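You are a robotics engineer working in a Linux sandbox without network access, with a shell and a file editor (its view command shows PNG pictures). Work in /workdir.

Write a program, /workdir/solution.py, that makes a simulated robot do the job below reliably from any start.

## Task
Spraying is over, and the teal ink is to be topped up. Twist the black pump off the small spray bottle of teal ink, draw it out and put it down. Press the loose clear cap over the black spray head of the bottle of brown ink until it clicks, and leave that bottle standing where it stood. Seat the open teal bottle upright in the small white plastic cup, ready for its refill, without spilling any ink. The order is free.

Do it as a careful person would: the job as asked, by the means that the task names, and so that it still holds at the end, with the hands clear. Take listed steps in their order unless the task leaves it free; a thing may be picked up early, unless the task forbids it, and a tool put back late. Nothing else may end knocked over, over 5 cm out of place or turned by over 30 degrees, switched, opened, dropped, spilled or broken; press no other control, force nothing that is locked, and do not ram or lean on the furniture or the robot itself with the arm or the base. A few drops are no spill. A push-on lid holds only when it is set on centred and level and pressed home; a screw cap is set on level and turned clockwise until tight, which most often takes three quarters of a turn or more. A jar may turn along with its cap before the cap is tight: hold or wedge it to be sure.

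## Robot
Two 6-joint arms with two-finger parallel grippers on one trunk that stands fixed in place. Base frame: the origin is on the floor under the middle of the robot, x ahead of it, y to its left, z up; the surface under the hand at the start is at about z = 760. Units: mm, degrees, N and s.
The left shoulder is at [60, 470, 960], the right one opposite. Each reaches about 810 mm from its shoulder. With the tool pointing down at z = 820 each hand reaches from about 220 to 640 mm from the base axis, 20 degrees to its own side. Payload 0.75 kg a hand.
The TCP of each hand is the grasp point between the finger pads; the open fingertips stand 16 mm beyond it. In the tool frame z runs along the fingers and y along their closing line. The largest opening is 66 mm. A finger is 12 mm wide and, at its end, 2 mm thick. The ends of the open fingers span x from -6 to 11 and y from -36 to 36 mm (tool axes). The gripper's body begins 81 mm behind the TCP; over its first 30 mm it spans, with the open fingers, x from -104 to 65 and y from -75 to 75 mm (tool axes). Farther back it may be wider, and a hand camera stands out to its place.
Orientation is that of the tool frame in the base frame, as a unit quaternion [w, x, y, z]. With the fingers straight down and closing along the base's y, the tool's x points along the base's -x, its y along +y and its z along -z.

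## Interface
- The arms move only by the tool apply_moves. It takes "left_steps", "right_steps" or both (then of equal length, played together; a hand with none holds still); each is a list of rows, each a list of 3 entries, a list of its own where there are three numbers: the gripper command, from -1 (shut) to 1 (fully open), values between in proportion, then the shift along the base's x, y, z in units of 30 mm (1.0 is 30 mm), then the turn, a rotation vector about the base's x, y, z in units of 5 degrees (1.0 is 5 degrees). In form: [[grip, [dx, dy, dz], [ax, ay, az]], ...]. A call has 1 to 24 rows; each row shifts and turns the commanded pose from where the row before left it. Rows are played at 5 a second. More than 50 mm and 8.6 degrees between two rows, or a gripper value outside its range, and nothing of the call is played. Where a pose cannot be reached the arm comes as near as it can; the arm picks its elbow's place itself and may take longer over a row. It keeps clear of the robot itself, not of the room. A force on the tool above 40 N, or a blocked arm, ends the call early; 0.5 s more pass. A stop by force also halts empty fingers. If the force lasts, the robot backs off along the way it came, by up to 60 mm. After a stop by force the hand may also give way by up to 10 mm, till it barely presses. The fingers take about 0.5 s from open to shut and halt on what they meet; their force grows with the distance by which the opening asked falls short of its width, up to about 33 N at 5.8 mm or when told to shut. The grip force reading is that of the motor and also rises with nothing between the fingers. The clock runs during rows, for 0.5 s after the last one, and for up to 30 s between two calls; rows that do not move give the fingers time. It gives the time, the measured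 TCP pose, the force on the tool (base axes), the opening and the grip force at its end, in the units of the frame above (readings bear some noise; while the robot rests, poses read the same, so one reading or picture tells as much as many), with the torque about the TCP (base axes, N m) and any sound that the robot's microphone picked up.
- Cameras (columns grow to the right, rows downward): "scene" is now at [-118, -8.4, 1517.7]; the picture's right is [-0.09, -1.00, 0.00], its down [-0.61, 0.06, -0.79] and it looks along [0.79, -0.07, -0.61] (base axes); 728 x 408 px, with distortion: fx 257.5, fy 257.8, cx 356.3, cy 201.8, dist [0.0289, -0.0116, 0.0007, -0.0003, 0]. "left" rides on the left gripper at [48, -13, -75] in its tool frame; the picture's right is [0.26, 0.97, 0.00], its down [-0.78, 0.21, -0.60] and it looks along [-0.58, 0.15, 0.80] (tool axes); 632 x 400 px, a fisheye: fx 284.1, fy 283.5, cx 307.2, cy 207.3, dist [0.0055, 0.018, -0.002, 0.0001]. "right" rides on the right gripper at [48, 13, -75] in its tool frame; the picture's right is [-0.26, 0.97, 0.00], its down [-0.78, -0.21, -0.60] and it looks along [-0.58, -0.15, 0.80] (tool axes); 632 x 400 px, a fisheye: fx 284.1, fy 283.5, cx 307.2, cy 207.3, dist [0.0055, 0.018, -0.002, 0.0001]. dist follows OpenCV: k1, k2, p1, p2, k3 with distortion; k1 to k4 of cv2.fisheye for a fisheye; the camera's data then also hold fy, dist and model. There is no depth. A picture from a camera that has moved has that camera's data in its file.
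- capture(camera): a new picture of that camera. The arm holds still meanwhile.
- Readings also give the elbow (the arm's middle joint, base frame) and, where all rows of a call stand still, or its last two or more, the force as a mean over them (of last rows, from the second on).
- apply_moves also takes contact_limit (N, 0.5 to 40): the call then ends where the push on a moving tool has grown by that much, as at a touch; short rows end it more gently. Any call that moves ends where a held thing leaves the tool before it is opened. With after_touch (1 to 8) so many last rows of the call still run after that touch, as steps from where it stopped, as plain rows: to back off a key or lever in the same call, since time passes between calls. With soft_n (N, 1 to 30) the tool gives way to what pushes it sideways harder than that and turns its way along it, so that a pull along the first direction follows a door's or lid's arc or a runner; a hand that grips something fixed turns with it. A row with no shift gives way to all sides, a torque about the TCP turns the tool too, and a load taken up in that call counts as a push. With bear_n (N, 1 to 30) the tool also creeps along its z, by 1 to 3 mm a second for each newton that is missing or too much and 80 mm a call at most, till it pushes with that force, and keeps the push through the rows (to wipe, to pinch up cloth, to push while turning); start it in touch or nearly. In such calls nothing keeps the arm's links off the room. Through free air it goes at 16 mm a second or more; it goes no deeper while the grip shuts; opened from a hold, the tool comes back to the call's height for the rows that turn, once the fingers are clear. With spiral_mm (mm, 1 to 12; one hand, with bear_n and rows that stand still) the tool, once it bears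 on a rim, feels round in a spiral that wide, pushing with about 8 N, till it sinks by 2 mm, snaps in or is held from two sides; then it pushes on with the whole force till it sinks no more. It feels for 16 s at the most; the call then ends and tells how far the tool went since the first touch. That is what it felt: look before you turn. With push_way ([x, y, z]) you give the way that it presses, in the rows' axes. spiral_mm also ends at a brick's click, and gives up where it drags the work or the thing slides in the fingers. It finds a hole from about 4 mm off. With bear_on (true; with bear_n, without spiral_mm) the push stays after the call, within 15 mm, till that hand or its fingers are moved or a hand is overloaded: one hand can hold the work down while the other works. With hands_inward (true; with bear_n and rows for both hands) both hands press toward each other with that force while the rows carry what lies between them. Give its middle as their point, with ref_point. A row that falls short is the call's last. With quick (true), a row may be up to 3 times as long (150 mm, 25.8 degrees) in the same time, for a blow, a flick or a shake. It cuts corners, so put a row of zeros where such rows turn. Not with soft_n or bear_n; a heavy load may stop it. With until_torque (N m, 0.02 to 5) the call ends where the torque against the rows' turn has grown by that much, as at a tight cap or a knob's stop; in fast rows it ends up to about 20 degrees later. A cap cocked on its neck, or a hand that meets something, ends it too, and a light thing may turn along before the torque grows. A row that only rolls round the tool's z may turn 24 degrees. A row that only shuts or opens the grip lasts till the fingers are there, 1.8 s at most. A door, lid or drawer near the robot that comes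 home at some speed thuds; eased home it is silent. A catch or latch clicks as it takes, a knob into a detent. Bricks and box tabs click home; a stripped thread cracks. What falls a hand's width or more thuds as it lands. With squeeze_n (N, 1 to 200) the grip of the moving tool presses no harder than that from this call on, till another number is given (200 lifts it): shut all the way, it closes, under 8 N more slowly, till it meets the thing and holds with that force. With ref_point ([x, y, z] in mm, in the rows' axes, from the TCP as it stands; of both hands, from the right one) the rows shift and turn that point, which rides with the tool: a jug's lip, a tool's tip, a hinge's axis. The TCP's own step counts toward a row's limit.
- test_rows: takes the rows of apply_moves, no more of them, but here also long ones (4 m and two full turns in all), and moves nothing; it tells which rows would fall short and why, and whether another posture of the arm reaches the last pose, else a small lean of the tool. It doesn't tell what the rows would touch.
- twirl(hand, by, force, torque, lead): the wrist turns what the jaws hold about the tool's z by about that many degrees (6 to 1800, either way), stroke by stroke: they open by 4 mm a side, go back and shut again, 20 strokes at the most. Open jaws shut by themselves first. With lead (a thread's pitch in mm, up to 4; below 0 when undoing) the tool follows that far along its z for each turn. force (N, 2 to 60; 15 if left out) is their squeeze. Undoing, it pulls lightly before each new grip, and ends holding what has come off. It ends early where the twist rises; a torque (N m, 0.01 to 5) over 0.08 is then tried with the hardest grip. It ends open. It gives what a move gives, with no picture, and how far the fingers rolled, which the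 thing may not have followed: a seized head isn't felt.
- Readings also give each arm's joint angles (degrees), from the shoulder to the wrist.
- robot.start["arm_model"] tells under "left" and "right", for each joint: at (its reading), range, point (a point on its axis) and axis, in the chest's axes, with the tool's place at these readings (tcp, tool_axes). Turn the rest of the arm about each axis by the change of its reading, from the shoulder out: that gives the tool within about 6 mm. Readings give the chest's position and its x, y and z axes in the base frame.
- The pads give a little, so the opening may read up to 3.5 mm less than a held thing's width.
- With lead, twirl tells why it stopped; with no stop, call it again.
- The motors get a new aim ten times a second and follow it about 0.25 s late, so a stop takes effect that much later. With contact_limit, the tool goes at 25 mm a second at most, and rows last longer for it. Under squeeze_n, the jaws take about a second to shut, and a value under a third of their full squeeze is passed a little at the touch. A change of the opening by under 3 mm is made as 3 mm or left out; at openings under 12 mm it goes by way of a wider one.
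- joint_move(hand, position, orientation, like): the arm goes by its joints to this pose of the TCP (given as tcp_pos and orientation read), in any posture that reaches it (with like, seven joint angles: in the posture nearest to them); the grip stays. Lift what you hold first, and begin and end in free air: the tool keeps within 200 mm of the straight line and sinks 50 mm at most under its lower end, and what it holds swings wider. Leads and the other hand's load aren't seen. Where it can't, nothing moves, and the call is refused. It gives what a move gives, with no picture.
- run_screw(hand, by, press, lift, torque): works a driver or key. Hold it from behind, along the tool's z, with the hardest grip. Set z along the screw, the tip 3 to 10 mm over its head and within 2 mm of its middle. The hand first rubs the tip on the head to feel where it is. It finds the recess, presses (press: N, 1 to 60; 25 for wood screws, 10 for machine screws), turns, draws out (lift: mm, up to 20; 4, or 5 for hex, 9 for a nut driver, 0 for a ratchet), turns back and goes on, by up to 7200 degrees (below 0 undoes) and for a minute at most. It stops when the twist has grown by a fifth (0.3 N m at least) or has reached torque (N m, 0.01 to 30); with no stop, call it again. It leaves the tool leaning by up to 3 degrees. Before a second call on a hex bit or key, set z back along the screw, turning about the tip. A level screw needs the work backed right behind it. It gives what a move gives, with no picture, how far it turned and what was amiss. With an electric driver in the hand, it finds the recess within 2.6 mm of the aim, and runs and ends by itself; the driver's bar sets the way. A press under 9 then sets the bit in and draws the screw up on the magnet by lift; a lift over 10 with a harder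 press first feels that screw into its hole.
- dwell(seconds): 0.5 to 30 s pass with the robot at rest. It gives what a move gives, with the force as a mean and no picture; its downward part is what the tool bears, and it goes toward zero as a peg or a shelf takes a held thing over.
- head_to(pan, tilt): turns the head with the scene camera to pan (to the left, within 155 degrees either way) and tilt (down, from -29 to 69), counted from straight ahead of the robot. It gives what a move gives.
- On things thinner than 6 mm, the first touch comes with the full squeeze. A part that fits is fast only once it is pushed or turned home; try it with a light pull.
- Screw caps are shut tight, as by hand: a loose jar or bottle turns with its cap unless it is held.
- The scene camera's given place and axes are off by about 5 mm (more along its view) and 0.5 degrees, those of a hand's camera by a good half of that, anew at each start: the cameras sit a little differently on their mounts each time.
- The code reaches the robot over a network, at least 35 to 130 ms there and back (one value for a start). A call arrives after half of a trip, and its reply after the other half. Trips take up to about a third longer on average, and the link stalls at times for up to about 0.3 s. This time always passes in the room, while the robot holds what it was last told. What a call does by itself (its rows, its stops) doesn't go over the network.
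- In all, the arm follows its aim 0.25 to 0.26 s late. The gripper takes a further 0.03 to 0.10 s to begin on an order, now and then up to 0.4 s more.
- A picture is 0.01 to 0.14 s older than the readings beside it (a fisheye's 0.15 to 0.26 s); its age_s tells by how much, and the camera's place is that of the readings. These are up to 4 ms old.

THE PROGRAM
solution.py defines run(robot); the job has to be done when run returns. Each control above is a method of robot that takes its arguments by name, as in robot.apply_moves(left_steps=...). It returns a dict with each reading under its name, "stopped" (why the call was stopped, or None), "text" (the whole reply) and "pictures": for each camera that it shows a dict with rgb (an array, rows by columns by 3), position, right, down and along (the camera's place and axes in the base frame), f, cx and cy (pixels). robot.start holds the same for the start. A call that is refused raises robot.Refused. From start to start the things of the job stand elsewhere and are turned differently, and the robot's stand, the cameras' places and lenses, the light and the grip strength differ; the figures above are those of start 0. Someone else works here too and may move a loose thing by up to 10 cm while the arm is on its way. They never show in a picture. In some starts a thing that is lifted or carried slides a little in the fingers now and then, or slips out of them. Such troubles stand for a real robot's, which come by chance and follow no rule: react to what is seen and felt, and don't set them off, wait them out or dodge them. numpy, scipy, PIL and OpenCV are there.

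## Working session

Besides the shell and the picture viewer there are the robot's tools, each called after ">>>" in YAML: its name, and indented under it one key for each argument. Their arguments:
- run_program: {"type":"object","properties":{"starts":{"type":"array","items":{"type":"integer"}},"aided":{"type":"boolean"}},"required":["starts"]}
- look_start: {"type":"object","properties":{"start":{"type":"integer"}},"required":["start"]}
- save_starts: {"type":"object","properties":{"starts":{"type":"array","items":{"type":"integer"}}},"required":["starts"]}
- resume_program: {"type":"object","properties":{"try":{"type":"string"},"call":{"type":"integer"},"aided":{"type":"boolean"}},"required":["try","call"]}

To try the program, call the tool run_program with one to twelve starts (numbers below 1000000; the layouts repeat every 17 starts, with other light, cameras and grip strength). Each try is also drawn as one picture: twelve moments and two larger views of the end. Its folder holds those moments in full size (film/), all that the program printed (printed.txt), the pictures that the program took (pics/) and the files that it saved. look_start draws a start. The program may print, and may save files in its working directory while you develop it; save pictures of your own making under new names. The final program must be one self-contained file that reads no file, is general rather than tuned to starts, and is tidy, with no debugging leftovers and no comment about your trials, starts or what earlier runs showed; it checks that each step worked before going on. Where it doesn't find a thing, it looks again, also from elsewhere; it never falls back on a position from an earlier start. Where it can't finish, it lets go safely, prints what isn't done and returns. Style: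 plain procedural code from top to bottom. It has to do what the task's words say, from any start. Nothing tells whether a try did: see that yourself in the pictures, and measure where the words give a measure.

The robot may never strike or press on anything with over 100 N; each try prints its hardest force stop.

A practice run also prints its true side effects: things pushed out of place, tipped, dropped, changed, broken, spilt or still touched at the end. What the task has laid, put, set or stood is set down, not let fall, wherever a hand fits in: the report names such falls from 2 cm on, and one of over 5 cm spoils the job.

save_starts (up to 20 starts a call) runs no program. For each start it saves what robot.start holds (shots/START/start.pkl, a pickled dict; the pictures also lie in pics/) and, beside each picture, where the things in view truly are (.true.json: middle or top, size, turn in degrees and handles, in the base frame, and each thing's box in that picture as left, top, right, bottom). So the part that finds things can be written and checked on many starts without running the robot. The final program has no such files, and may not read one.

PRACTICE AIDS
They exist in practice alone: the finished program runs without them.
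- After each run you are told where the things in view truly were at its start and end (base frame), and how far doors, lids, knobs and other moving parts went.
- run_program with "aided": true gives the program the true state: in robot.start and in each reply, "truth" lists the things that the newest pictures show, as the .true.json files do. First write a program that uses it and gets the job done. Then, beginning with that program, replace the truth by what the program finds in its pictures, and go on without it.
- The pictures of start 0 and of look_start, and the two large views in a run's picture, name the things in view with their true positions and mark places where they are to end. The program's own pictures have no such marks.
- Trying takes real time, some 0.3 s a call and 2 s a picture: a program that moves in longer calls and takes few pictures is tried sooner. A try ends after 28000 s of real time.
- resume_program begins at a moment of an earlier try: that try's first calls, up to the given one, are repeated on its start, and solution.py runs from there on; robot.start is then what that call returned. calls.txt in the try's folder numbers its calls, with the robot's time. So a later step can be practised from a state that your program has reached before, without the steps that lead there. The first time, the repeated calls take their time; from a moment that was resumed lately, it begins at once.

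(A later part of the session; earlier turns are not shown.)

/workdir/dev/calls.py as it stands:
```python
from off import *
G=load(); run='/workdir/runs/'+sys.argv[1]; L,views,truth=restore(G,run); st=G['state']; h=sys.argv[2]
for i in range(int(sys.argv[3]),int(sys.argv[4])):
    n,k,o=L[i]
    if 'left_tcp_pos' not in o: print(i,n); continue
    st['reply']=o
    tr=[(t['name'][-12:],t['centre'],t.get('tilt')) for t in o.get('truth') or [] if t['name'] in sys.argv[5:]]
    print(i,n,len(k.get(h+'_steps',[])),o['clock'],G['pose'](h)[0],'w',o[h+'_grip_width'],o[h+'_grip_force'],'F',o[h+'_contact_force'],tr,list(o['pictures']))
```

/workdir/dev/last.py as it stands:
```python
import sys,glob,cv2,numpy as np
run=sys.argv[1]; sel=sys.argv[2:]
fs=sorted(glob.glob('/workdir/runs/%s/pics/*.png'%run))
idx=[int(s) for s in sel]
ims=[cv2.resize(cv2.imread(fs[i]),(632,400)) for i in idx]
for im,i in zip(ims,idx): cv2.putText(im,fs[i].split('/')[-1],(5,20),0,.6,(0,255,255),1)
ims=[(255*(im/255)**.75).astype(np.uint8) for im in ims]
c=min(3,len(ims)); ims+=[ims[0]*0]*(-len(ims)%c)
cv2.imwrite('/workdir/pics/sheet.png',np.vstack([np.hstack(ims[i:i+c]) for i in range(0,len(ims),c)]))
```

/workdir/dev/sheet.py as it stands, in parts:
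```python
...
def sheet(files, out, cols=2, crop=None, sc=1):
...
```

>>> run_program:
  starts: [3,5,6,12]
  aided: true

```text
start 3: the program ran to its end; ended at 161 s after 148 calls; force stops 0; side effects: brown mister overcap is still touched; picture: runs/023_start3/film.png
truly, at the start (base frame, mm): teal ink mister middle [520.0, -150.0, 797.0], turned -90.0 degrees; brown ink mister pump collar middle [520.0, 0.0, 806.0], turned -90.0 degrees; mixing cup top [473.0, 182.0, 764.0], turned -40.0 degrees; teal ink mister spray head middle [520.0, -150.0, 859.0], slid to -0.0 (shut 0.0, open 5.0); teal ink mister clear overcap middle [520.0, -150.0, 856.0], turned -90.0 degrees; teal ink mister pump collar middle [520.0, -150.0, 806.0], turned -90.0 degrees; brown ink mister clear overcap middle [430.0, 100.0, 775.0], turned -90.0 degrees; brown ink mister spray head middle [520.0, 0.0, 859.0], slid to -0.0 (shut 0.0, open 5.0); mixing cup middle [473.0, 182.0, 788.0], turned -40.0 degrees; brown ink mister middle [520.0, 0.0, 797.0], turned -90.0 degrees; felt wax dauber middle [650.0, -380.0, 793.0], turned -90.0 degrees
truly, at the end (base frame, mm): teal ink mister middle [520.0, -150.0, 797.0], turned -90.0 degrees; brown ink mister pump collar middle [521.0, 1.0, 807.0], turned -90.0 degrees; mixing cup top [473.0, 182.0, 764.0], turned -40.0 degrees; brown ink mister clear overcap middle [520.0, -1.0, 879.0], turned -100.0 degrees; brown ink mister spray head middle [522.0, 2.0, 859.0], slid to -0.0 (shut 0.0, open 5.0); brown ink mister middle [521.0, 1.0, 797.0], turned -90.0 degrees; teal ink mister spray head middle [520.0, -150.0, 859.0], slid to -0.0 (shut 0.0, open 5.0); teal ink mister clear overcap middle [520.0,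 -150.0, 856.0], turned -90.0 degrees; teal ink mister pump collar middle [520.0, -150.0, 806.0], turned -90.0 degrees; mixing cup middle [473.0, 182.0, 788.0], turned -40.0 degrees; filigree diamond ornament middle [751.0, 153.0, 763.0], turned -90.0 degrees; keyhole ornament middle [768.0, 185.0, 763.0], turned -90.0 degrees; scroll ornament middle [800.0, 142.0, 763.0], turned -90.0 degrees; silicone craft mat middle [825.0, 90.0, 760.0], turned -90.0 degrees; paint-stained paper sheet middle [784.0, 180.0, 762.0], its own corners [[632.0, 280.0, 761.0], [640.0, 70.0, 761.0], [928.0, 86.0, 778.0], [929.0, 291.0, 765.0]], 100% lying open; acanthus leaf ornament middle [782.0, 222.0, 764.0], turned -90.0 degrees
truly, parts that move: teal ink mister spray head slides from 0 (shut) to 5 (open) mm: -0 at the start, -0 to -0 on the way, -0 at the end; brown ink mister spray head slides from 0 (shut) to 5 (open) mm: -0 at the start, -0 to 0.8 on the way, -0 at the end
[85 #71] plan 31.914588699780584 [40, 0] right
Trouble: the right hand has met something on its way down.
Trouble: there is no free spot for the cap.
Trouble: there is no free spot for the cap.
Trouble: there is no free spot for the cap.
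Trouble: there is no free spot for the cap.
Trouble: there is no free spot for the cap.
Trouble: there is no free spot for the cap.
Not done: capping the brown bottle, taking hold of the teal bottle, twisting the pump off, laying the pump down, passing the open bottle to the left hand, seating the teal bottle in the cup.
cpu 23.598819405

start 5: the program ran to its end; ended at 467 s after 393 calls; force stops 0; side effects: none; picture: runs/023_start5/film.png
truly, at the start (base frame, mm): teal ink mister middle [474.0, 262.0, 797.0], turned -45.0 degrees; brown ink mister pump collar middle [368.0, 368.0, 806.0], turned -45.0 degrees; mixing cup top [330.0, 431.0, 764.0], turned 85.0 degrees; brown ink mister spray head middle [368.0, 368.0, 859.0], slid to -0.0 (shut 0.0, open 5.0); teal ink mister spray head middle [474.0, 262.0, 859.0], slid to -0.0 (shut 0.0, open 5.0); teal ink mister clear overcap middle [474.0, 262.0, 856.0], turned -45.0 degrees; brown ink mister middle [368.0, 368.0, 797.0], turned -45.0 degrees; teal ink mister pump collar middle [474.0, 262.0, 806.0], turned -45.0 degrees; mixing cup middle [330.0, 431.0, 788.0], turned 85.0 degrees; brown ink mister clear overcap middle [233.0, 375.0, 775.0], turned -45.0 degrees
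truly, at the end (base frame, mm): teal ink mister middle [332.0, 430.0, 801.0], turned -40.0 degrees; brown ink mister pump collar middle [369.0, 367.0, 806.0], turned -45.0 degrees; mixing cup top [330.0, 432.0, 764.0], turned 85.0 degrees; brown ink mister spray head middle [369.0, 367.0, 859.0], slid to -0.0 (shut 0.0, open 5.0); brown ink mister clear overcap middle [369.0, 367.0, 856.0], turned -56.0 degrees; mixing cup middle [330.0, 432.0, 788.0], turned 85.0 degrees; brown ink mister middle [369.0, 367.0, 797.0], turned -45.0 degrees; filigree diamond ornament middle [423.0, 639.0, 763.0], turned -45.0 degrees; keyhole ornament middle [412.0, 674.0, 763.0], turned -45.0 degrees; paint-stained paper sheet middle [427.0, 682.0, 762.0], its own corners [[249.0, 645.0, 761.0], [403.0, 502.0, 761.0], [595.0, 717.0, 778.0], [451.0, 862.0, 765.0]], 100% lying open; scroll ornament middle [465.0, 666.0, 763.0], turned -45.0 degrees; acanthus leaf ornament middle [395.0, 710.0, 764.0], turned -45.0 degrees; silicone craft mat middle [519.0, 647.0, 760.0], turned -45.0 degrees; clock dial ornament middle [458.0, 709.0, 763.0], turned -45.0 degrees; water mister middle [519.0, 736.0, 776.0], turned 68.0 degrees
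truly, parts that move: brown ink mister spray head slides from 0 (shut) to 5 (open) mm: -0 at the start, -0 to 4.6 on the way, -0 at the end; teal ink mister spray head slides from 0 (shut) to 5 (open) mm: -0 at the start, -0 to -0 on the way, -0 at the end; heat tool switch slides from 0 (shut) to 8 (open) mm: 0 at the start, 0 to 0 on the way, 0 at the end
[81 #71] plan 42.60225984318691 [0, 20] left
[129 #118]   TEXT apply_moves ['heard: click']
[132 #122]   TEXT apply_moves ['heard: click']
Trouble: the left hand has met something on its way down.
[165 #149] plan 2.6666666666666665 [0, -40] left
[224 #211] sweep [1.27 0.58 0.44]
[227 #214] sweep [1.17 0.55 0.52]
[229 #217] sweep [ 1.65 -0.49 -0.41]
[232 #220] sweep [ 2.9  -1.53 -0.58]
[246 #232] press 8 [ 1.33 -0.22  1.71] [4.3, -1.0, 9.8]
[246 #233] press 13 [ 0.86 -0.25 -0.7 ] [3.0, -1.4, 17.3]
[246 #234]   TEXT apply_moves ['heard: snap']
[247 #234] press 18 [ 1.1  -0.79 -2.86] [3.1, -0.5, 23.6]
[313 #294] gap [-1.2  -1.03 -2.59]
[331 #303] stroke 2.1081883860349535
[352 #313] stroke 11.094624736815035
[360 #319] pump spot 4.662582174930371 710 [479.05 141.39 760.  ] [-0.11 -0.76 -0.64]
[462 #389] seated [-0.33 -1.54  4.  ] 1.1733673283016626
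The job is done.
cpu 23.671261291

start 6: the program ran to its end; ended at 359 s after 342 calls; force stops 0; side effects: none; picture: runs/023_start6/film.png
truly, at the start (base frame, mm): teal ink mister middle [686.0, 474.0, 797.0], turned -45.0 degrees; brown ink mister pump collar middle [580.0, 580.0, 806.0], turned -45.0 degrees; mixing cup top [387.0, 762.0, 764.0], turned -15.0 degrees; brown ink mister spray head middle [580.0, 580.0, 859.0], slid to -0.0 (shut 0.0, open 5.0); brown ink mister clear overcap middle [445.0, 587.0, 775.0], turned -45.0 degrees; brown ink mister middle [580.0, 580.0, 797.0], turned -45.0 degrees; teal ink mister spray head middle [686.0, 474.0, 859.0], slid to -0.0 (shut 0.0, open 5.0); teal ink mister clear overcap middle [686.0, 474.0, 856.0], turned -45.0 degrees; teal ink mister pump collar middle [686.0, 474.0, 806.0], turned -45.0 degrees; mixing cup middle [387.0, 762.0, 788.0], turned -15.0 degrees
truly, at the end (base frame, mm): teal ink mister middle [686.0, 474.0, 797.0], turned -45.0 degrees; brown ink mister pump collar middle [580.0, 580.0, 806.0], turned -45.0 degrees; mixing cup top [387.0, 762.0, 764.0], turned -15.0 degrees; mixing cup middle [387.0, 762.0, 788.0], turned -15.0 degrees; brown ink mister clear overcap middle [445.0, 587.0, 775.0], turned -45.0 degrees
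truly, parts that move: brown ink mister spray head slides from 0 (shut) to 5 (open) mm: -0 at the start, -0 to -0 on the way, -0 at the end; teal ink mister spray head slides from 0 (shut) to 5 (open) mm: -0 at the start, -0 to -0 on the way, -0 at the end
Trouble: the cameras see too little of the table's print.
Trouble: the cameras see too little of the table's print.
Trouble: the cameras see too little of the table's print.
Trouble: the cameras see too little of the table's print.
Trouble: the cameras see too little of the table's print.
Not done: finding the things, capping the brown bottle, taking hold of the teal bottle, twisting the pump off, laying the pump down, passing the open bottle to the left hand, seating the teal bottle in the cup.
cpu 45.666844841

start 12: the program ran to its end; ended at 483 s after 410 calls; force stops 0; side effects: teal mister tipped; mixing cup tipped; spilled 14 ml or g; spilled 14 ml, and the words allow no drop; mixing cup was pushed out of place; something was spilt; picture: runs/023_start12/film.png
truly, at the start (base frame, mm): teal ink mister middle [420.0, -150.0, 797.0], turned -90.0 degrees; brown ink mister pump collar middle [420.0, 0.0, 806.0], turned -90.0 degrees; mixing cup top [417.0, 58.0, 764.0], turned 179.0 degrees; teal ink mister spray head middle [420.0, -150.0, 859.0], slid to -0.0 (shut 0.0, open 5.0); teal ink mister clear overcap middle [420.0, -150.0, 856.0], turned -90.0 degrees; teal ink mister pump collar middle [420.0, -150.0, 806.0], turned -90.0 degrees; brown ink mister spray head middle [420.0, 0.0, 859.0], slid to -0.0 (shut 0.0, open 5.0); brown ink mister clear overcap middle [330.0, 100.0, 775.0], turned -90.0 degrees; brown ink mister middle [420.0, 0.0, 797.0], turned -90.0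 degrees; mixing cup middle [417.0, 58.0, 788.0], turned 179.0 degrees; felt wax dauber middle [550.0, -380.0, 793.0], turned -90.0 degrees; filigree diamond ornament middle [651.0, 153.0, 763.0], turned -90.0 degrees; keyhole ornament middle [668.0, 185.0, 763.0], turned -90.0 degrees; paint-stained paper sheet middle [684.0, 180.0, 762.0], its own corners [[532.0, 280.0, 761.0], [540.0, 70.0, 761.0], [828.0, 86.0, 778.0], [829.0, 290.0, 765.0]], 100% lying open
truly, at the end (base frame, mm): teal ink mister middle [404.0, 69.0, 776.0], turned -174.0 degrees; brown ink mister pump collar middle [423.0, -3.0, 806.0], turned -94.0 degrees; mixing cup top [399.0, 134.0, 784.0], turned -179.0 degrees; teal ink mister clear overcap middle [345.0, 297.0, 773.0], turned 138.0 degrees; teal ink mister spray head middle [347.0, 299.0, 773.0], slid to -0.0 (shut 0.0, open 5.0); teal ink mister pump collar middle [314.0, 258.0, 775.0], turned 138.0 degrees; mixing cup middle [401.0, 111.0, 787.0], turned -179.0 degrees; felt wax dauber middle [550.0, -380.0, 793.0], turned -90.0 degrees; paper violet middle [558.0, 442.0, 789.0], turned -90.0 degrees; brown ink mister spray head middle [423.0, -3.0, 859.0], slid to -0.0 (shut 0.0, open 5.0); paper violet middle [556.0, 498.0, 789.0], turned -90.0 degrees
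truly, parts that move: teal ink mister spray head slides from 0 (shut) to 5 (open) mm: -0 at the start, -0 to -0 on the way, -0 at the end; brown ink mister spray head slides from 0 (shut) to 5 (open) mm: -0 at the start, -0 to -0 on the way, -0 at the end
[86 #71] plan 12.583284571115621 [20, 0] left
[146 #132] sweep [-1.58  0.93 -2.73]
[149 #135] sweep [ 0.11  0.04 -2.37]
[150 #138] sweep [ 1.26 -1.41 -2.57]
[153 #141] sweep [ 1.6  -0.91 -4.25]
[168 #155] press 8 [ 0.03  0.09 -0.39] [-8.3, 10.0, 8.8]
[169 #156] press 13 [ 1.64 -0.86 -1.42] [0.9, 1.4, 18.9]
[169 #157]   TEXT apply_moves ['heard: snap']
[170 #157] press 18 [ 1.81 -1.26 -2.32] [9.2, -8.9, 25.9]
[182 #168] relay 16.062785256379776 right [0, 0] [302.77  10.04 760.  ]
[284 #261] gap [ 1.12  3.54 -0.53]
[302 #270] stroke 1.9390543738162478
[323 #280] stroke 9.512138726230205
[331 #286] pump spot 6.0 517 [323.77 262.04 760.  ] [-0.47 -0.6  -0.64]
[454 #381] found again cup [400.06 113.43 760.  ]
Trouble: the cup was not where it had been seen.
[476 #403] found again cup [401.94 112.18 760.  ]
Trouble: the cup was not where it had been seen.
[478 #405] seated [1.02 8.68 4.  ] 0.41430542535819975
Trouble: the teal bottle is not seen standing in the cup.
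[479 #407] seated [-1.03  8.41  4.  ] 0.42447020233403493
Trouble: the teal bottle is not seen standing in the cup.
[481 #409] seated [-0.41  8.29  4.  ] 0.4085119563181789
Trouble: the teal bottle is not seen standing in the cup.
Not done: seating the teal bottle in the cup.
cpu 33.634672703
```

```bash
cd /workdir; grep -v "search" runs/023_start3/fine.txt | cut -c1-200 | sed -n 1,75p; grep -A5 calibration runs/023_start6/fine.txt | head -5 | cut -c1-200
```

```text
[63 #69] calibration {'left': 3553, 'right': 3216, 'scene': 405} [[-0.35  0.17 -0.37 -0.91  0.7  -2.87]
 [-1.5  -0.28 -0.34  5.4  -0.82  0.14]
 [-1.96 -1.93 -5.03 -0.27  0.31  0.14]
 [-0.63  0.28 -0.59  0.06  0.16  0.27]
 [-1.58 -3.17  2.87  0.74 -0.36 -0.42]] median 0.13828722572428398 tips [-0.3  0.   0.2 -0.1 -0.1 -0.1  0.   0.1] [[[227.4, 135.0], [396.9, 175.5]], [[216.0, 169.6], [391.3, 126.2]]]
[63 #69] CHECKPOINT 1 call 68
[85 #71] plan 31.914588699780584 [40, 0] right
[91 #75]    moved right [-0.1 -1.1  2.2]
[92 #77] locate brown [523.87   5.98 760.  ] [-0.83 -0.33  0.  ] 1.65
[92 #77]    truth [('brown', [520.0, 0.0, 797.0], 0, -90.0)]
[95 #80]    moved right [ 2.4 -1.2 -0.6]
[99 #83]    moved right [-0.3  1.2  0.1]
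[100 #85] locate cap [432.06 104.04 760.  ] [-0.65 -0.27  0.  ] 1.49
[100 #85]    truth [('cap', [430.0, 100.0, 775.0], 0, -90.0)]
[105 #86]    settle right [ 1.4 -0.   1.8] 0.46 [-0.17 -0.19  0.23  0.52 -0.49 -0.58]
[106 #87]    settle right [ 0.6 -0.7  0.5] 0.37 [-0.13 -0.25  0.57  0.43 -0.67 -0.48]
[106 #88]    moved right [ 0.7 -0.9 -0.2]
[108 #90] locate cap [433.74 106.73 760.  ] [1.69 2.69 0.  ] 1.17
[108 #90]    truth [('cap', [430.0, 100.0, 775.0], 0, -90.0)]
[108 #91]    settle right [0.2 2.3 1.4] 0.42 [ 0.05  0.18 -0.48  0.32 -0.09 -0.27]
[109 #92]    settle right [-0.4  0.7  0.7] 0.33 [-0.03 -0.04 -0.    0.72 -0.1  -0.57]
[110 #93]    settle right [-1.1 -0.1 -0.6] 0.51 [ 0.09 -0.11  0.36 -0.08 -0.27 -0.37]
[111 #94]    settle right [-1.4  0.  -1.1] 0.63 [ 0.12 -0.05  0.33 -0.19 -0.28 -0.37]
[111 #95]    settle right [-0.9 -0.2 -1. ] 0.39 [ 0.06 -0.02  0.25 -0.08 -0.17 -0.27]
[112 #96]    settle right [ 0.8 -0.5 -0.3] 0.32 [-0.07  0.01  0.09 -0.08 -0.2  -0.27]
[113 #97]    settle right [-1.2  0.4 -0.8] 0.63 [ 0.15  0.02  0.11 -0.38 -0.09 -0.17]
[114 #98]    settle right [0.7 1.7 2.7] 0.54 [ 0.    0.03 -0.5   0.22  0.21 -0.67]
[115 #99]    settle right [1.6 1.4 2.8] 0.47 [-0.05  0.   -0.38  0.02 -0.09  0.03]
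[116 #100]    settle right [0.5 1.7 2.4] 0.45 [ 0.07 -0.02 -0.28 -0.18 -0.09  0.43]
[117 #102]    moved right [-0.1  1.   1.8]
[119 #103] right pose [434.37 103.38 778.38] F [3.8, 4.4, -0.1] T [0.25, -0.05, 0.0] w 23.6 gf 22.7 e [-0.07  1.6   0.9  -0.6  -0.2   0.4 ]
[122 #105]    moved right [-0.4  2.   3. ]
[123 #107] held cap slid 0.0 across 0.0 turned 0.0 0.75 -0.5 [436.22 103.36 769.01] 23.6
[123 #107]    truth [('cap', [432.0, 97.0, 785.0], 1, -89.0)]
[127 #109]    moved right [2.5 3.1 5.7]
[128 #111] held cap slid 0.0 across 0.0 turned 0.0 0.8 0.0 [433.31  99.65 888.39] 23.4
[128 #111]    truth [('cap', [430.0, 92.0, 904.0], 1, -88.0)]
[132 #113]    moved right [0.6 2.  2. ]
[133 #115] held cap slid 0.0 across 0.0 turned 0.0 0.82 -1.0 [523.27   3.79 892.61] 23.4
[133 #115]    truth [('cap', [519.0, -4.0, 907.0], 1, -100.0)]
[135 #117]    moved right [ 0.9 -1.2 -3.2]
[136 #119] locate brown [523.41   6.14 760.  ] [-0.46  0.16  0.  ] 1.19
[136 #119]    truth [('brown', [520.0, 0.0, 797.0], 0, -90.0)]
[136 #119] both [523.49   6.14 759.97]
[137 #120]    settle right [-0.6  0.7 -0.3] 0.3 [ 0.07  0.05 -0.07  0.04  0.07  0.3 ]
[138 #121]    settle right [-0.1  1.   3.3] 0.31 [ 0.06 -0.2  -0.19  0.04  0.15  0.2 ]
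[139 #122]    settle right [-1.3 -1.  -1.1] 0.38 [-0.04 -0.23  0.61  0.34 -0.25  0.  ]
[140 #123]    settle right [-1.5 -1.2 -1.8] 0.49 [-0.06 -0.23  0.72  0.44 -0.34  0.  ]
[140 #124]    settle right [-0.6 -0.8 -0.8] 0.26 [-0.05 -0.17  0.49  0.24 -0.35  0.  ]
[141 #125]    settle right [0.8 0.6 2.2] 0.48 [-0.03 -0.13  0.02  0.14 -0.34  0.  ]
[142 #126]    settle right [0.4 0.  0.3] 0.6 [-0.03 -0.04  0.09  0.04 -0.25  0.5 ]
[142 #127]    moved right [ 0.7 -0.1 -0.5]
[144 #129] locate brown [524.03   6.44 759.97] [0.54 0.29 0.  ] 1.5
[144 #129]    truth [('brown', [520.0, 0.0, 797.0], 0, -90.0)]
[144 #129] both [523.99   6.21 759.96]
[145 #130]    settle right [0.6 1.1 0.9] 0.27 [-0.02  0.16 -0.43  0.29  0.16 -0.06]
[146 #131]    settle right [1.2 1.1 4.3] 0.41 [-0.02 -0.13 -0.43  0.09  0.16 -0.06]
[146 #132]    settle right [0.9 0.2 2.1] 0.22 [-0.12 -0.02 -0.33  0.49  0.25 -0.46]
[147 #133]    settle right [ 0.9 -0.1  0.5] 0.24 [-0.14  0.09 -0.31  0.49  0.26 -0.36]
[148 #134]    settle right [ 0.2 -1.1 -0.7] 0.45 [-0.12  0.09 -0.22  0.29  0.56 -0.26]
[149 #135]    settle right [2.1 2.5 1.6] 0.48 [-0.04  0.46 -1.04  0.39  0.25 -0.66]
[149 #136]    settle right [2.5 2.  1.2] 0.63 [-0.13  0.51 -1.11  0.59  0.36 -0.06]
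[150 #137]    settle right [ 0.5 -1.2 -3.8] 0.95 [-0.15  0.29  0.08  0.29 -0.05  0.54]
[151 #138]    settle right [-0.4  0.4 -1. ] 0.74 [-0.06  0.08  0.06  0.69 -0.15  0.04]
[152 #139]    settle right [0.4 1.1 2.7] 0.62 [ 0.13 -0.21  0.09 -0.51 -0.44  0.74]
[153 #141]    moved right [0.6 0.6 1.8]
[155 #143]    moved right [ 0.1 -0.3 -8. ]
[156 #145] held cap slid 0.0 across 0.0 turned 0.0 0.78 -1.0 [524.33   6.42 865.12] 23.4
[156 #145]    truth [('cap', [520.0, -1.0, 880.0], 0, -100.0)]
[158 #146]    settle right [ -0.9  -1.3 -12.6] 0.94 [-0.03  1.05  0.16  0.07 -0.28 -0.24]
[159 #147]    settle right [ -1.2  -1.1 -12.5] 1.06 [ 0.03  1.07  0.05 -0.23 -0.08  0.06]
[160 #148]    settle right [ -2.   -1.4 -11.7] 1.38 [ 0.12  0.93 -0.02 -0.73  0.44  0.56]
[161 #149] TROUBLE the right hand has met something on its way down
[161 #149]    truth [('teal', [520.0, -150.0, 797.0], 0, -90.0), ('brown', [521.0, 1.0, 797.0], 2, -90.0), ('cap', [520.0, -1.0, 879.0], 6, -100.0), ('cup', [473.0, 182.0, 788.0], 0, -40.0), ('pump', 
[161 #149] TROUBLE there is no free spot for the cap
[65 #69] calibration {'left': 2520, 'right': 118, 'scene': 200} [[ 0.12  0.26 -0.49  0.31  0.57  2.  ]
 [ 0.19  0.2   0.12 -0.32 -2.61  2.12]
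 [ 0.86  2.27  0.92 -0.25  0.17 -0.06]
 [-2.1  -1.9   1.72  0.09 -0.15  0.22]
 [ 0.27 -0.71  0.04 -0.05  0.13 -0.08]] median 0.1501745559703347 tips [-0.2 -0.   0.2 -0.1 -0.  -0.2 -0.1  0.2] [[[216.0, 119.8], [395.0, 163.2]], [[220.3, 177.5], [400.0, 133.6]]]
```

```bash
cd /workdir; grep -v "search" runs/023_start5/fine.txt | cut -c1-200 | sed -n 1,62p
```

```text
[64 #69] calibration {'left': 1957, 'right': 663, 'scene': 240} [[-0.28 -0.02 -0.16  2.42 -0.31 -2.07]
 [ 0.21 -0.06 -0.25 -2.19  1.78  2.92]
 [ 1.34  0.17  3.44 -0.09 -0.19 -0.11]
 [ 1.75  0.15 -3.92  0.02  0.04  0.14]
 [-0.9  -0.99 -0.16  0.34 -0.23  0.33]] median 0.14731379544205456 tips [ 0.1  0.  -0.1 -0.  -0.2 -0.   0.2  0. ] [[[215.0, 123.9], [399.5, 168.4]], [[214.8, 170.9], [385.0, 129.0]]]
[64 #69] CHECKPOINT 1 call 68
[81 #71] plan 42.60225984318691 [0, 20] left
[86 #75]    moved left [-0.1  0.4  0.6]
[87 #77] locate brown [369.05 364.15 760.  ] [ 0.01 -0.24  0.  ] 1.29
[87 #77]    truth [('brown', [368.0, 368.0, 797.0], 0, -45.0)]
[90 #80]    moved left [ 0.4  1.1 -0. ]
[94 #83]    moved left [-1.2  0.1 -0.4]
[95 #85] locate cap [234.05 372.12 760.  ] [0.   0.72 0.  ] 1.7
[95 #85]    truth [('cap', [233.0, 375.0, 775.0], 0, -45.0)]
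[100 #86]    settle left [-1.8  0.3  0.4] 0.66 [ 0.1  -0.4   0.47  0.21 -0.25 -0.72]
[100 #87]    settle left [ 0.1 -0.2  0.9] 0.47 [ 0.1  -0.38  0.18 -0.19 -0.15  0.58]
[101 #88]    moved left [ 0.3 -0.2  0.9]
[102 #90] locate cap [234.41 372.06 760.  ] [ 0.36 -0.06  0.  ] 1.35
[102 #90]    truth [('cap', [233.0, 375.0, 775.0], 0, -45.0)]
[104 #91] left pose [235.52 372.16 781.17] F [-0.9, 1.5, 0.0] T [-0.04, 0.03, 0.07] w 23.2 gf 22.2 e [-0.14  0.47  0.29 -0.12 -0.21  0.2 ]
[107 #93]    moved left [-1.5  1.6 -0.2]
[108 #95] held cap slid 0.0 across 0.0 turned 0.0 1.09 0.0 [236.59 370.27 772.15] 23.2
[108 #95]    truth [('cap', [236.0, 373.0, 788.0], 0, -45.0)]
[112 #97]    moved left [-0.5 -0.6 -0.1]
[113 #99] held cap slid 0.0 across 0.0 turned 0.0 0.96 -0.5 [237.6  371.02 895.1 ] 23.2
[113 #99]    truth [('cap', [237.0, 374.0, 911.0], 0, -45.0)]
[117 #101]    moved left [0.1 1.3 1.3]
[118 #103] held cap slid 0.0 across 0.0 turned 0.0 0.83 -1.0 [368.85 362.77 893.74] 23.2
[118 #103]    truth [('cap', [368.0, 367.0, 909.0], 0, -34.0)]
[120 #105]    moved left [-1.2  0.5  0.2]
[121 #107] locate brown [369.26 363.9  760.  ] [ 0.21 -0.25  0.  ] 0.73
[121 #107]    truth [('brown', [368.0, 368.0, 797.0], 0, -45.0)]
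[121 #107] both [369.2  364.12 759.39]
[122 #108]    settle left [-0.9  0.   0.5] 0.37 [ 0.08 -0.1   0.02 -0.08  0.23 -0.2 ]
[123 #109]    settle left [-0.8  0.1  0.9] 0.34 [ 0.07 -0.17  0.03 -0.08  0.23 -0.2 ]
[124 #110]    settle left [-0.3 -0.1 -0.7] 0.47 [ 0.08  0.23 -0.14 -0.08  0.25 -0.2 ]
[124 #111]    moved left [-0.4  0.2 -0.7]
[126 #113] locate brown [369.51 364.15 759.39] [0.3  0.02 0.  ] 0.95
[126 #113]    truth [('brown', [368.0, 368.0, 797.0], 0, -45.0)]
[126 #113] both [369.35 364.2  759.61]
[127 #114]    settle left [ 0.1 -0.7  1.2] 0.34 [ 0.05 -0.25  0.06  0.12 -0.12  0.07]
[127 #115]    settle left [ 0.1 -0.5  1.2] 0.7 [-0.1  -0.26  0.07  0.34 -0.11  0.27]
[128 #116]    settle left [0.4 0.3 0.6] 0.78 [-0.24 -0.15  0.05  0.32 -0.12  0.27]
[129 #117]    moved left [-0.3  0.8 -1.1]
[129 #118]   TEXT apply_moves ['heard: click']
[131 #119]    moved left [-3.1  1.1 -6.3]
[132 #121] held cap slid 0.0 across 0.0 turned 0.0 1.08 -0.5 [373.73 362.86 863.07] 23.2
[132 #121]    truth [('cap', [373.0, 367.0, 879.0], 1, -34.0)]
[132 #122]   TEXT apply_moves ['heard: click']
[134 #122]    settle left [ -6.1   1.5 -11.1] 2.22 [ 0.03  1.51  0.53  0.18  0.17 -0.27]
[135 #123]    settle left [-3.2  0.9 -9.1] 1.79 [-0.03  1.53  0.07  0.2   0.18 -0.17]
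[136 #124]    settle left [-3.7  0.9 -6.4] 1.68 [-0.04  1.06  0.04  0.3   0.56 -0.27]
[136 #125] TROUBLE the left hand has met something on its way down
[136 #125]    truth [('teal', [474.0, 262.0, 797.0], 0, -45.0), ('brown', [368.0, 367.0, 797.0], 0, -45.0), ('cap', [373.0, 367.0, 877.0], 6, -35.0), ('cup', [330.0, 431.0, 788.0], 0, 85.0), ('pump', 
[138 #127]    moved left [ 0.3 -0.   1.6]
[140 #129] held cap slid 0.0 across 0.0 turned 0.0 0.52 -0.5 [373.72 363.06 893.44] 23.2
[140 #129]    truth [('cap', [375.0, 367.0, 910.0], 13, -36.0)]
[143 #131]    moved left [-1.6 -0.3 -1. ]
[144 #133] held cap slid 0.0 across 0.0 turned 0.0 0.73 1.5 [292.19 330.44 896.01] 23.2
[144 #133]    truth [('cap', [293.0, 333.0, 912.0], 13, -68.0)]
[149 #134]    settle left [-0.9  0.6  0.7] 0.31 [ 0.19 -0.23  0.14 -0.53  0.2   0.7 ]
[150 #135]    settle left [-0.6  0.8  0.9] 0.83 [ 0.13 -0.23  0.06 -0.52  0.31 -0.2 ]
```

```bash
cd /workdir; python3 dev/last.py 023_start3 -4 -2 -1 && python3 - <<'EOF'
import cv2,glob,numpy as np
ims=[]
for run,idx in (('023_start3',[-3,-2,-1]),):
    fs=sorted(glob.glob('/workdir/runs/%s/pics/*.png'%run))
    ims+=[cv2.imread(fs[i]) for i in idx]
fs=sorted(glob.glob('/workdir/runs/023_start5/pics/*.png')); print([f.split('/')[-1] for f in fs[24:36]])
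ims+=[cv2.imread(fs[i]) for i in (31,32,33)]
ims=[cv2.resize((255*(im[20:300,170:450]/255)**.7).astype(np.uint8),None,fx=2.1,fy=2.1,interpolation=cv2.INTER_CUBIC) for im in ims]
cv2.imwrite('/workdir/pics/sheet.png',np.vstack([np.hstack(ims[:3]),np.hstack(ims[3:])]))
EOF
cd dev; python3 calls.py 023_start3 right 138 149 | cut -c1-150
```

```text
['076_right.png', '087_left.png', '096_left.png', '102_left.png', '108_left.png', '113_left.png', '118_left.png', '122_left.png', '129_left.png', '138_left.png', '147_left.png', '151_left.png']
138 apply_moves 1 151.6 [521.89   3.32 885.61] w 23.4 22.6 F [-16.2, -18.3, 0.2] [] []
139 apply_moves 1 152.5 [521.47   3.64 885.38] w 23.4 22.9 F [0.2, -1.1, -8.4] [] []
140 apply_moves 1 153.2 [521.67   3.82 886.52] w 23.4 22.4 F [8.7, 8.2, -0.4] [] []
141 apply_moves 4 154.6 [522.56   4.92 883.34] w 23.4 22.5 F [3.5, 3.2, 9.2] [] []
142 apply_moves 1 155.4 [522.15   4.77 883.37] w 23.4 22.4 F [8.6, 11.3, -2.2] [] []
143 dwell 0 156.5 [522.47   4.49 883.45] w 23.4 22.7 F [8.5, 9.9, 0.0] [] []
144 capture
145 apply_moves 6 158.4 [521.35   3.91 882.63] w 23.4 22.6 F [15.8, 17.8, -0.8] [] []
146 apply_moves 1 159.1 [521.63   3.67 882.53] w 23.4 22.9 F [3.7, 6.4, 7.7] [] []
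147 apply_moves 1 159.9 [522.46   3.95 881.74] w 23.4 22.6 F [-4.3, -2.2, 12.4] [] []
148 apply_moves 1 160.6 [522.23   4.44 882.48] w 23.4 23.0 F [0.0, 1.9, -3.0] [] []
```

View /workdir/pics/sheet.png

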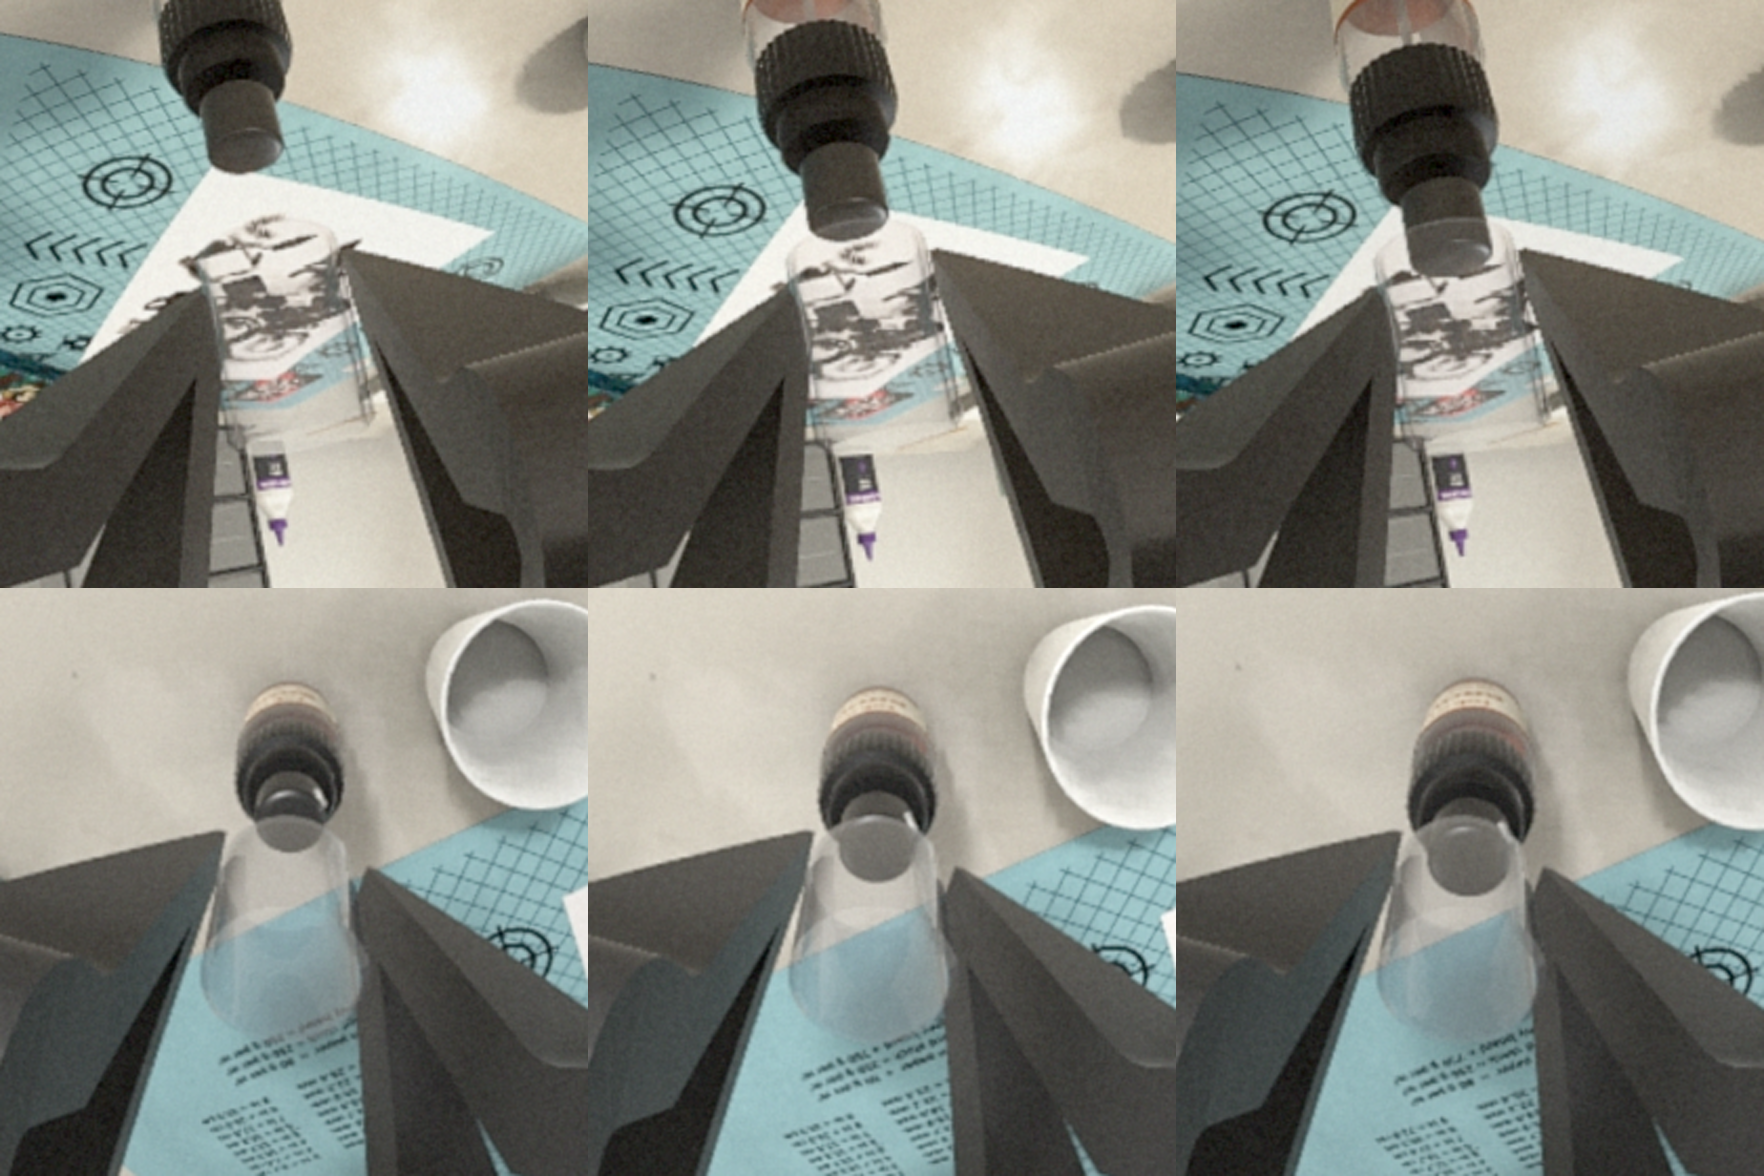

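```bash
cd /workdir/dev; python3 calls.py 022_start1 left 105 123 "brown ink mister clear overcap" | cut -c1-170; echo; grep -n "sweep\|truth\|moved" ../runs/017_start0/fine.txt | sed -n 18,40p | cut -c1-170; python3 calls.py 017_start0 left 100 118 "brown ink mister clear overcap" | cut -c1-170
```

```text
105 apply_moves 1 126.8 [470.79  50.86 895.34] w 24.0 24.5 F [-3.0, 4.0, 3.0] [('lear overcap', [469.0, 52.0, 889.0], 2)] []
106 apply_moves 1 127.7 [470.45  51.64 894.08] w 24.0 24.8 F [-2.3, 2.2, -1.0] [('lear overcap', [469.0, 52.0, 888.0], 2)] []
107 apply_moves 5 129.3 [471.79  49.55 885.8 ] w 24.0 25.0 F [4.9, -4.1, 9.1] [('lear overcap', [470.0, 50.0, 879.0], 1)] []
108 apply_moves 1 130.1 [472.14  49.44 885.97] w 24.0 24.0 F [-3.7, 3.3, -1.6] [('lear overcap', [470.0, 50.0, 880.0], 1)] []
109 dwell 0 131.3 [471.76  49.78 886.39] w 24.0 24.2 F [-2.5, 2.5, -3.0] [('lear overcap', [470.0, 50.0, 880.0], 1)] []
110 capture
111 apply_moves 5 133.0 [468.27  54.28 875.71] w 24.0 24.5 F [17.8, -17.3, -2.1] [('lear overcap', [467.0, 55.0, 869.0], 3)] []
112 apply_moves 1 133.8 [468.23  52.72 877.54] w 24.0 23.8 F [5.3, -4.9, -7.0] [('lear overcap', [467.0, 53.0, 871.0], 3)] []
113 apply_moves 1 134.8 [466.9   54.01 875.16] w 24.0 24.4 F [14.0, -13.2, -3.4] [('lear overcap', [465.0, 55.0, 869.0], 3)] []
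114 apply_moves 1 135.6 [466.73  54.28 875.21] w 24.0 24.3 F [-0.5, -1.4, -5.8] [('lear overcap', [465.0, 55.0, 869.0], 3)] []
115 apply_moves 1 136.4 [468.92  54.05 877.09] w 24.0 24.6 F [-12.8, 11.5, 0.1] [('lear overcap', [467.0, 54.0, 871.0], 3)] []
116 apply_moves 1 137.2 [468.81  53.95 877.84] w 24.0 24.2 F [-9.0, 7.9, -3.3] [('lear overcap', [467.0, 54.0, 871.0], 3)] []
117 dwell 0 138.4 [468.89  53.87 878.1 ] w 24.0 24.5 F [-6.8, 7.5, -2.7] [('lear overcap', [467.0, 54.0, 872.0], 3)] []
118 capture
119 apply_moves 8 140.8 [469.52  51.63 869.61] w 24.0 23.8 F [-0.6, 1.4, 7.5] [('lear overcap', [468.0, 52.0, 863.0], 4)] []
120 dwell 0 142.0 [469.65  51.41 869.46] w 24.0 24.2 F [-1.8, 1.1, 7.9] [('lear overcap', [468.0, 52.0, 863.0], 4)] []
121 capture
122 apply_moves 2 143.1 [470.89  50.93 869.72] w 24.0 24.6 F [-10.1, 8.6, 6.2] [('lear overcap', [469.0, 51.0, 863.0], 4)] []

47:[129 #109]    truth [('cap', [421.0, 1.0, 869.0], 2, -89.0)]
49:[131 #111]    moved left [ 0.4 -0.1  0.3]
51:[132 #113]    truth [('cap', [419.0, 1.0, 866.0], 3, -89.0), ('brown', [420.0, 0.0, 797.0], 0, -90.0)]
52:[134 #116] sweep [-0.95  0.38 -4.47]
53:[134 #116]    truth [('cap', [419.0, 1.0, 858.0], 4, -89.0), ('brown', [420.0, 0.0, 797.0], 0, -90.0)]
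54:[139 #120]    moved left [ 1.3 -0.9  0.6]
57:[145 #124]    moved left [-0.3 -0.3  0.2]
61:[151 #130]    moved left [ 0.8 -1.1  0.9]
62:[154 #133]    truth [('cap', [420.0, 0.0, 856.0], 0, -88.0), ('brown', [420.0, 0.0, 797.0], 0, -91.0)]
65:[159 #135]    moved left [ 0.3 -0.4  0.6]
66:[166 #140]    moved right [0.8 0.4 0.8]
68:[167 #142]    truth [('teal', [420.0, -150.0, 797.0], 0, -90.0)]
72:[172 #146]    moved right [-0.3 -0.4 -0.2]
74:[173 #148]    truth [('teal', [420.0, -150.0, 797.0], 0, -90.0)]
76:[178 #151]    moved right [-0.1  0.4 -1. ]
77:[183 #153]    moved right [-0.9  0.4 -0.2]
79:[184 #155]    truth [('teal', [292.0, -21.0, 797.0], 2, -74.0)]
90:[194 #167]    moved right [-1.4 -0.6 -2. ]
92:[200 #172]    moved right [-0.6 -0.2 -2.2]
94:[202 #174]    truth [('teal', [291.0, -19.0, 797.0], 0, -81.0)]
95:[204 #176]    moved right [-0.4  0.8 -1.3]
96:[211 #181]    moved left [ 0.4 -0.1  0.2]
98:[212 #183]    truth [('teal', [291.0, -19.0, 797.0], 0, -81.0)]
100 apply_moves 1 122.3 [416.16   0.35 889.96] w 23.5 21.9 F [-13.8, 19.9, -2.1] [('lear overcap', [420.0, 0.0, 884.0], 2)] []
101 apply_moves 1 123.1 [417.51  -1.55 890.22] w 23.5 22.7 F [-16.7, 21.4, -2.4] [('lear overcap', [421.0, -2.0, 884.0], 2)] []
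102 apply_moves 1 123.8 [417.05  -0.65 888.85] w 23.5 21.7 F [19.3, -23.9, -0.1] [('lear overcap', [421.0, -1.0, 883.0], 2)] []
103 apply_moves 1 124.6 [417.17  -0.2  889.25] w 23.5 22.3 F [13.5, -19.7, -2.3] [('lear overcap', [421.0, -1.0, 883.0], 2)] []
104 apply_moves 1 125.3 [416.44   0.57 888.74] w 23.5 22.2 F [-8.5, 11.2, -5.2] [('lear overcap', [420.0, 0.0, 883.0], 2)] []
105 apply_moves 5 126.9 [417.37   0.62 875.31] w 23.5 21.7 F [0.7, -1.2, 5.1] [('lear overcap', [421.0, 0.0, 869.0], 2)] []
106 apply_moves 1 127.7 [416.69   1.51 875.03] w 23.5 22.3 F [-9.7, 12.7, -4.4] [('lear overcap', [421.0, 1.0, 869.0], 3)] []
107 dwell 0 128.8 [416.54   1.44 875.41] w 23.5 22.7 F [-8.5, 12.3, -4.1] [('lear overcap', [421.0, 1.0, 869.0], 2)] []
108 capture
109 apply_moves 2 129.8 [415.5    1.69 872.34] w 23.5 22.5 F [16.0, -22.0, -1.3] [('lear overcap', [420.0, 1.0, 866.0], 3)] []
110 apply_moves 1 130.6 [415.19   2.   872.21] w 23.5 22.3 F [2.3, -2.5, -1.9] [('lear overcap', [419.0, 1.0, 866.0], 3)] []
111 dwell 0 131.7 [415.11   2.19 872.24] w 23.5 21.9 F [1.2, -2.1, -1.0] [('lear overcap', [419.0, 1.0, 866.0], 3)] []
112 capture
113 apply_moves 4 133.2 [416.09   1.3  866.43] w 23.5 21.6 F [10.1, -13.7, 11.2] [('lear overcap', [420.0, 0.0, 860.0], 4)] []
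114 dwell 0 134.4 [414.97   1.78 864.31] w 23.5 22.0 F [6.2, -8.2, 7.1] [('lear overcap', [419.0, 1.0, 858.0], 4)] []
115 capture
116 apply_moves 1 135.2 [414.9    2.2  864.05] w 23.5 22.0 F [-2.2, 3.8, -1.7] [('lear overcap', [419.0, 2.0, 858.0], 4)] []
117 apply_moves 2 136.4 [414.85   2.43 864.15] w 36.4 0.1 F [-1.7, 2.8, -3.1] [('lear overcap', [420.0, 0.0, 858.0], 2)] []
```

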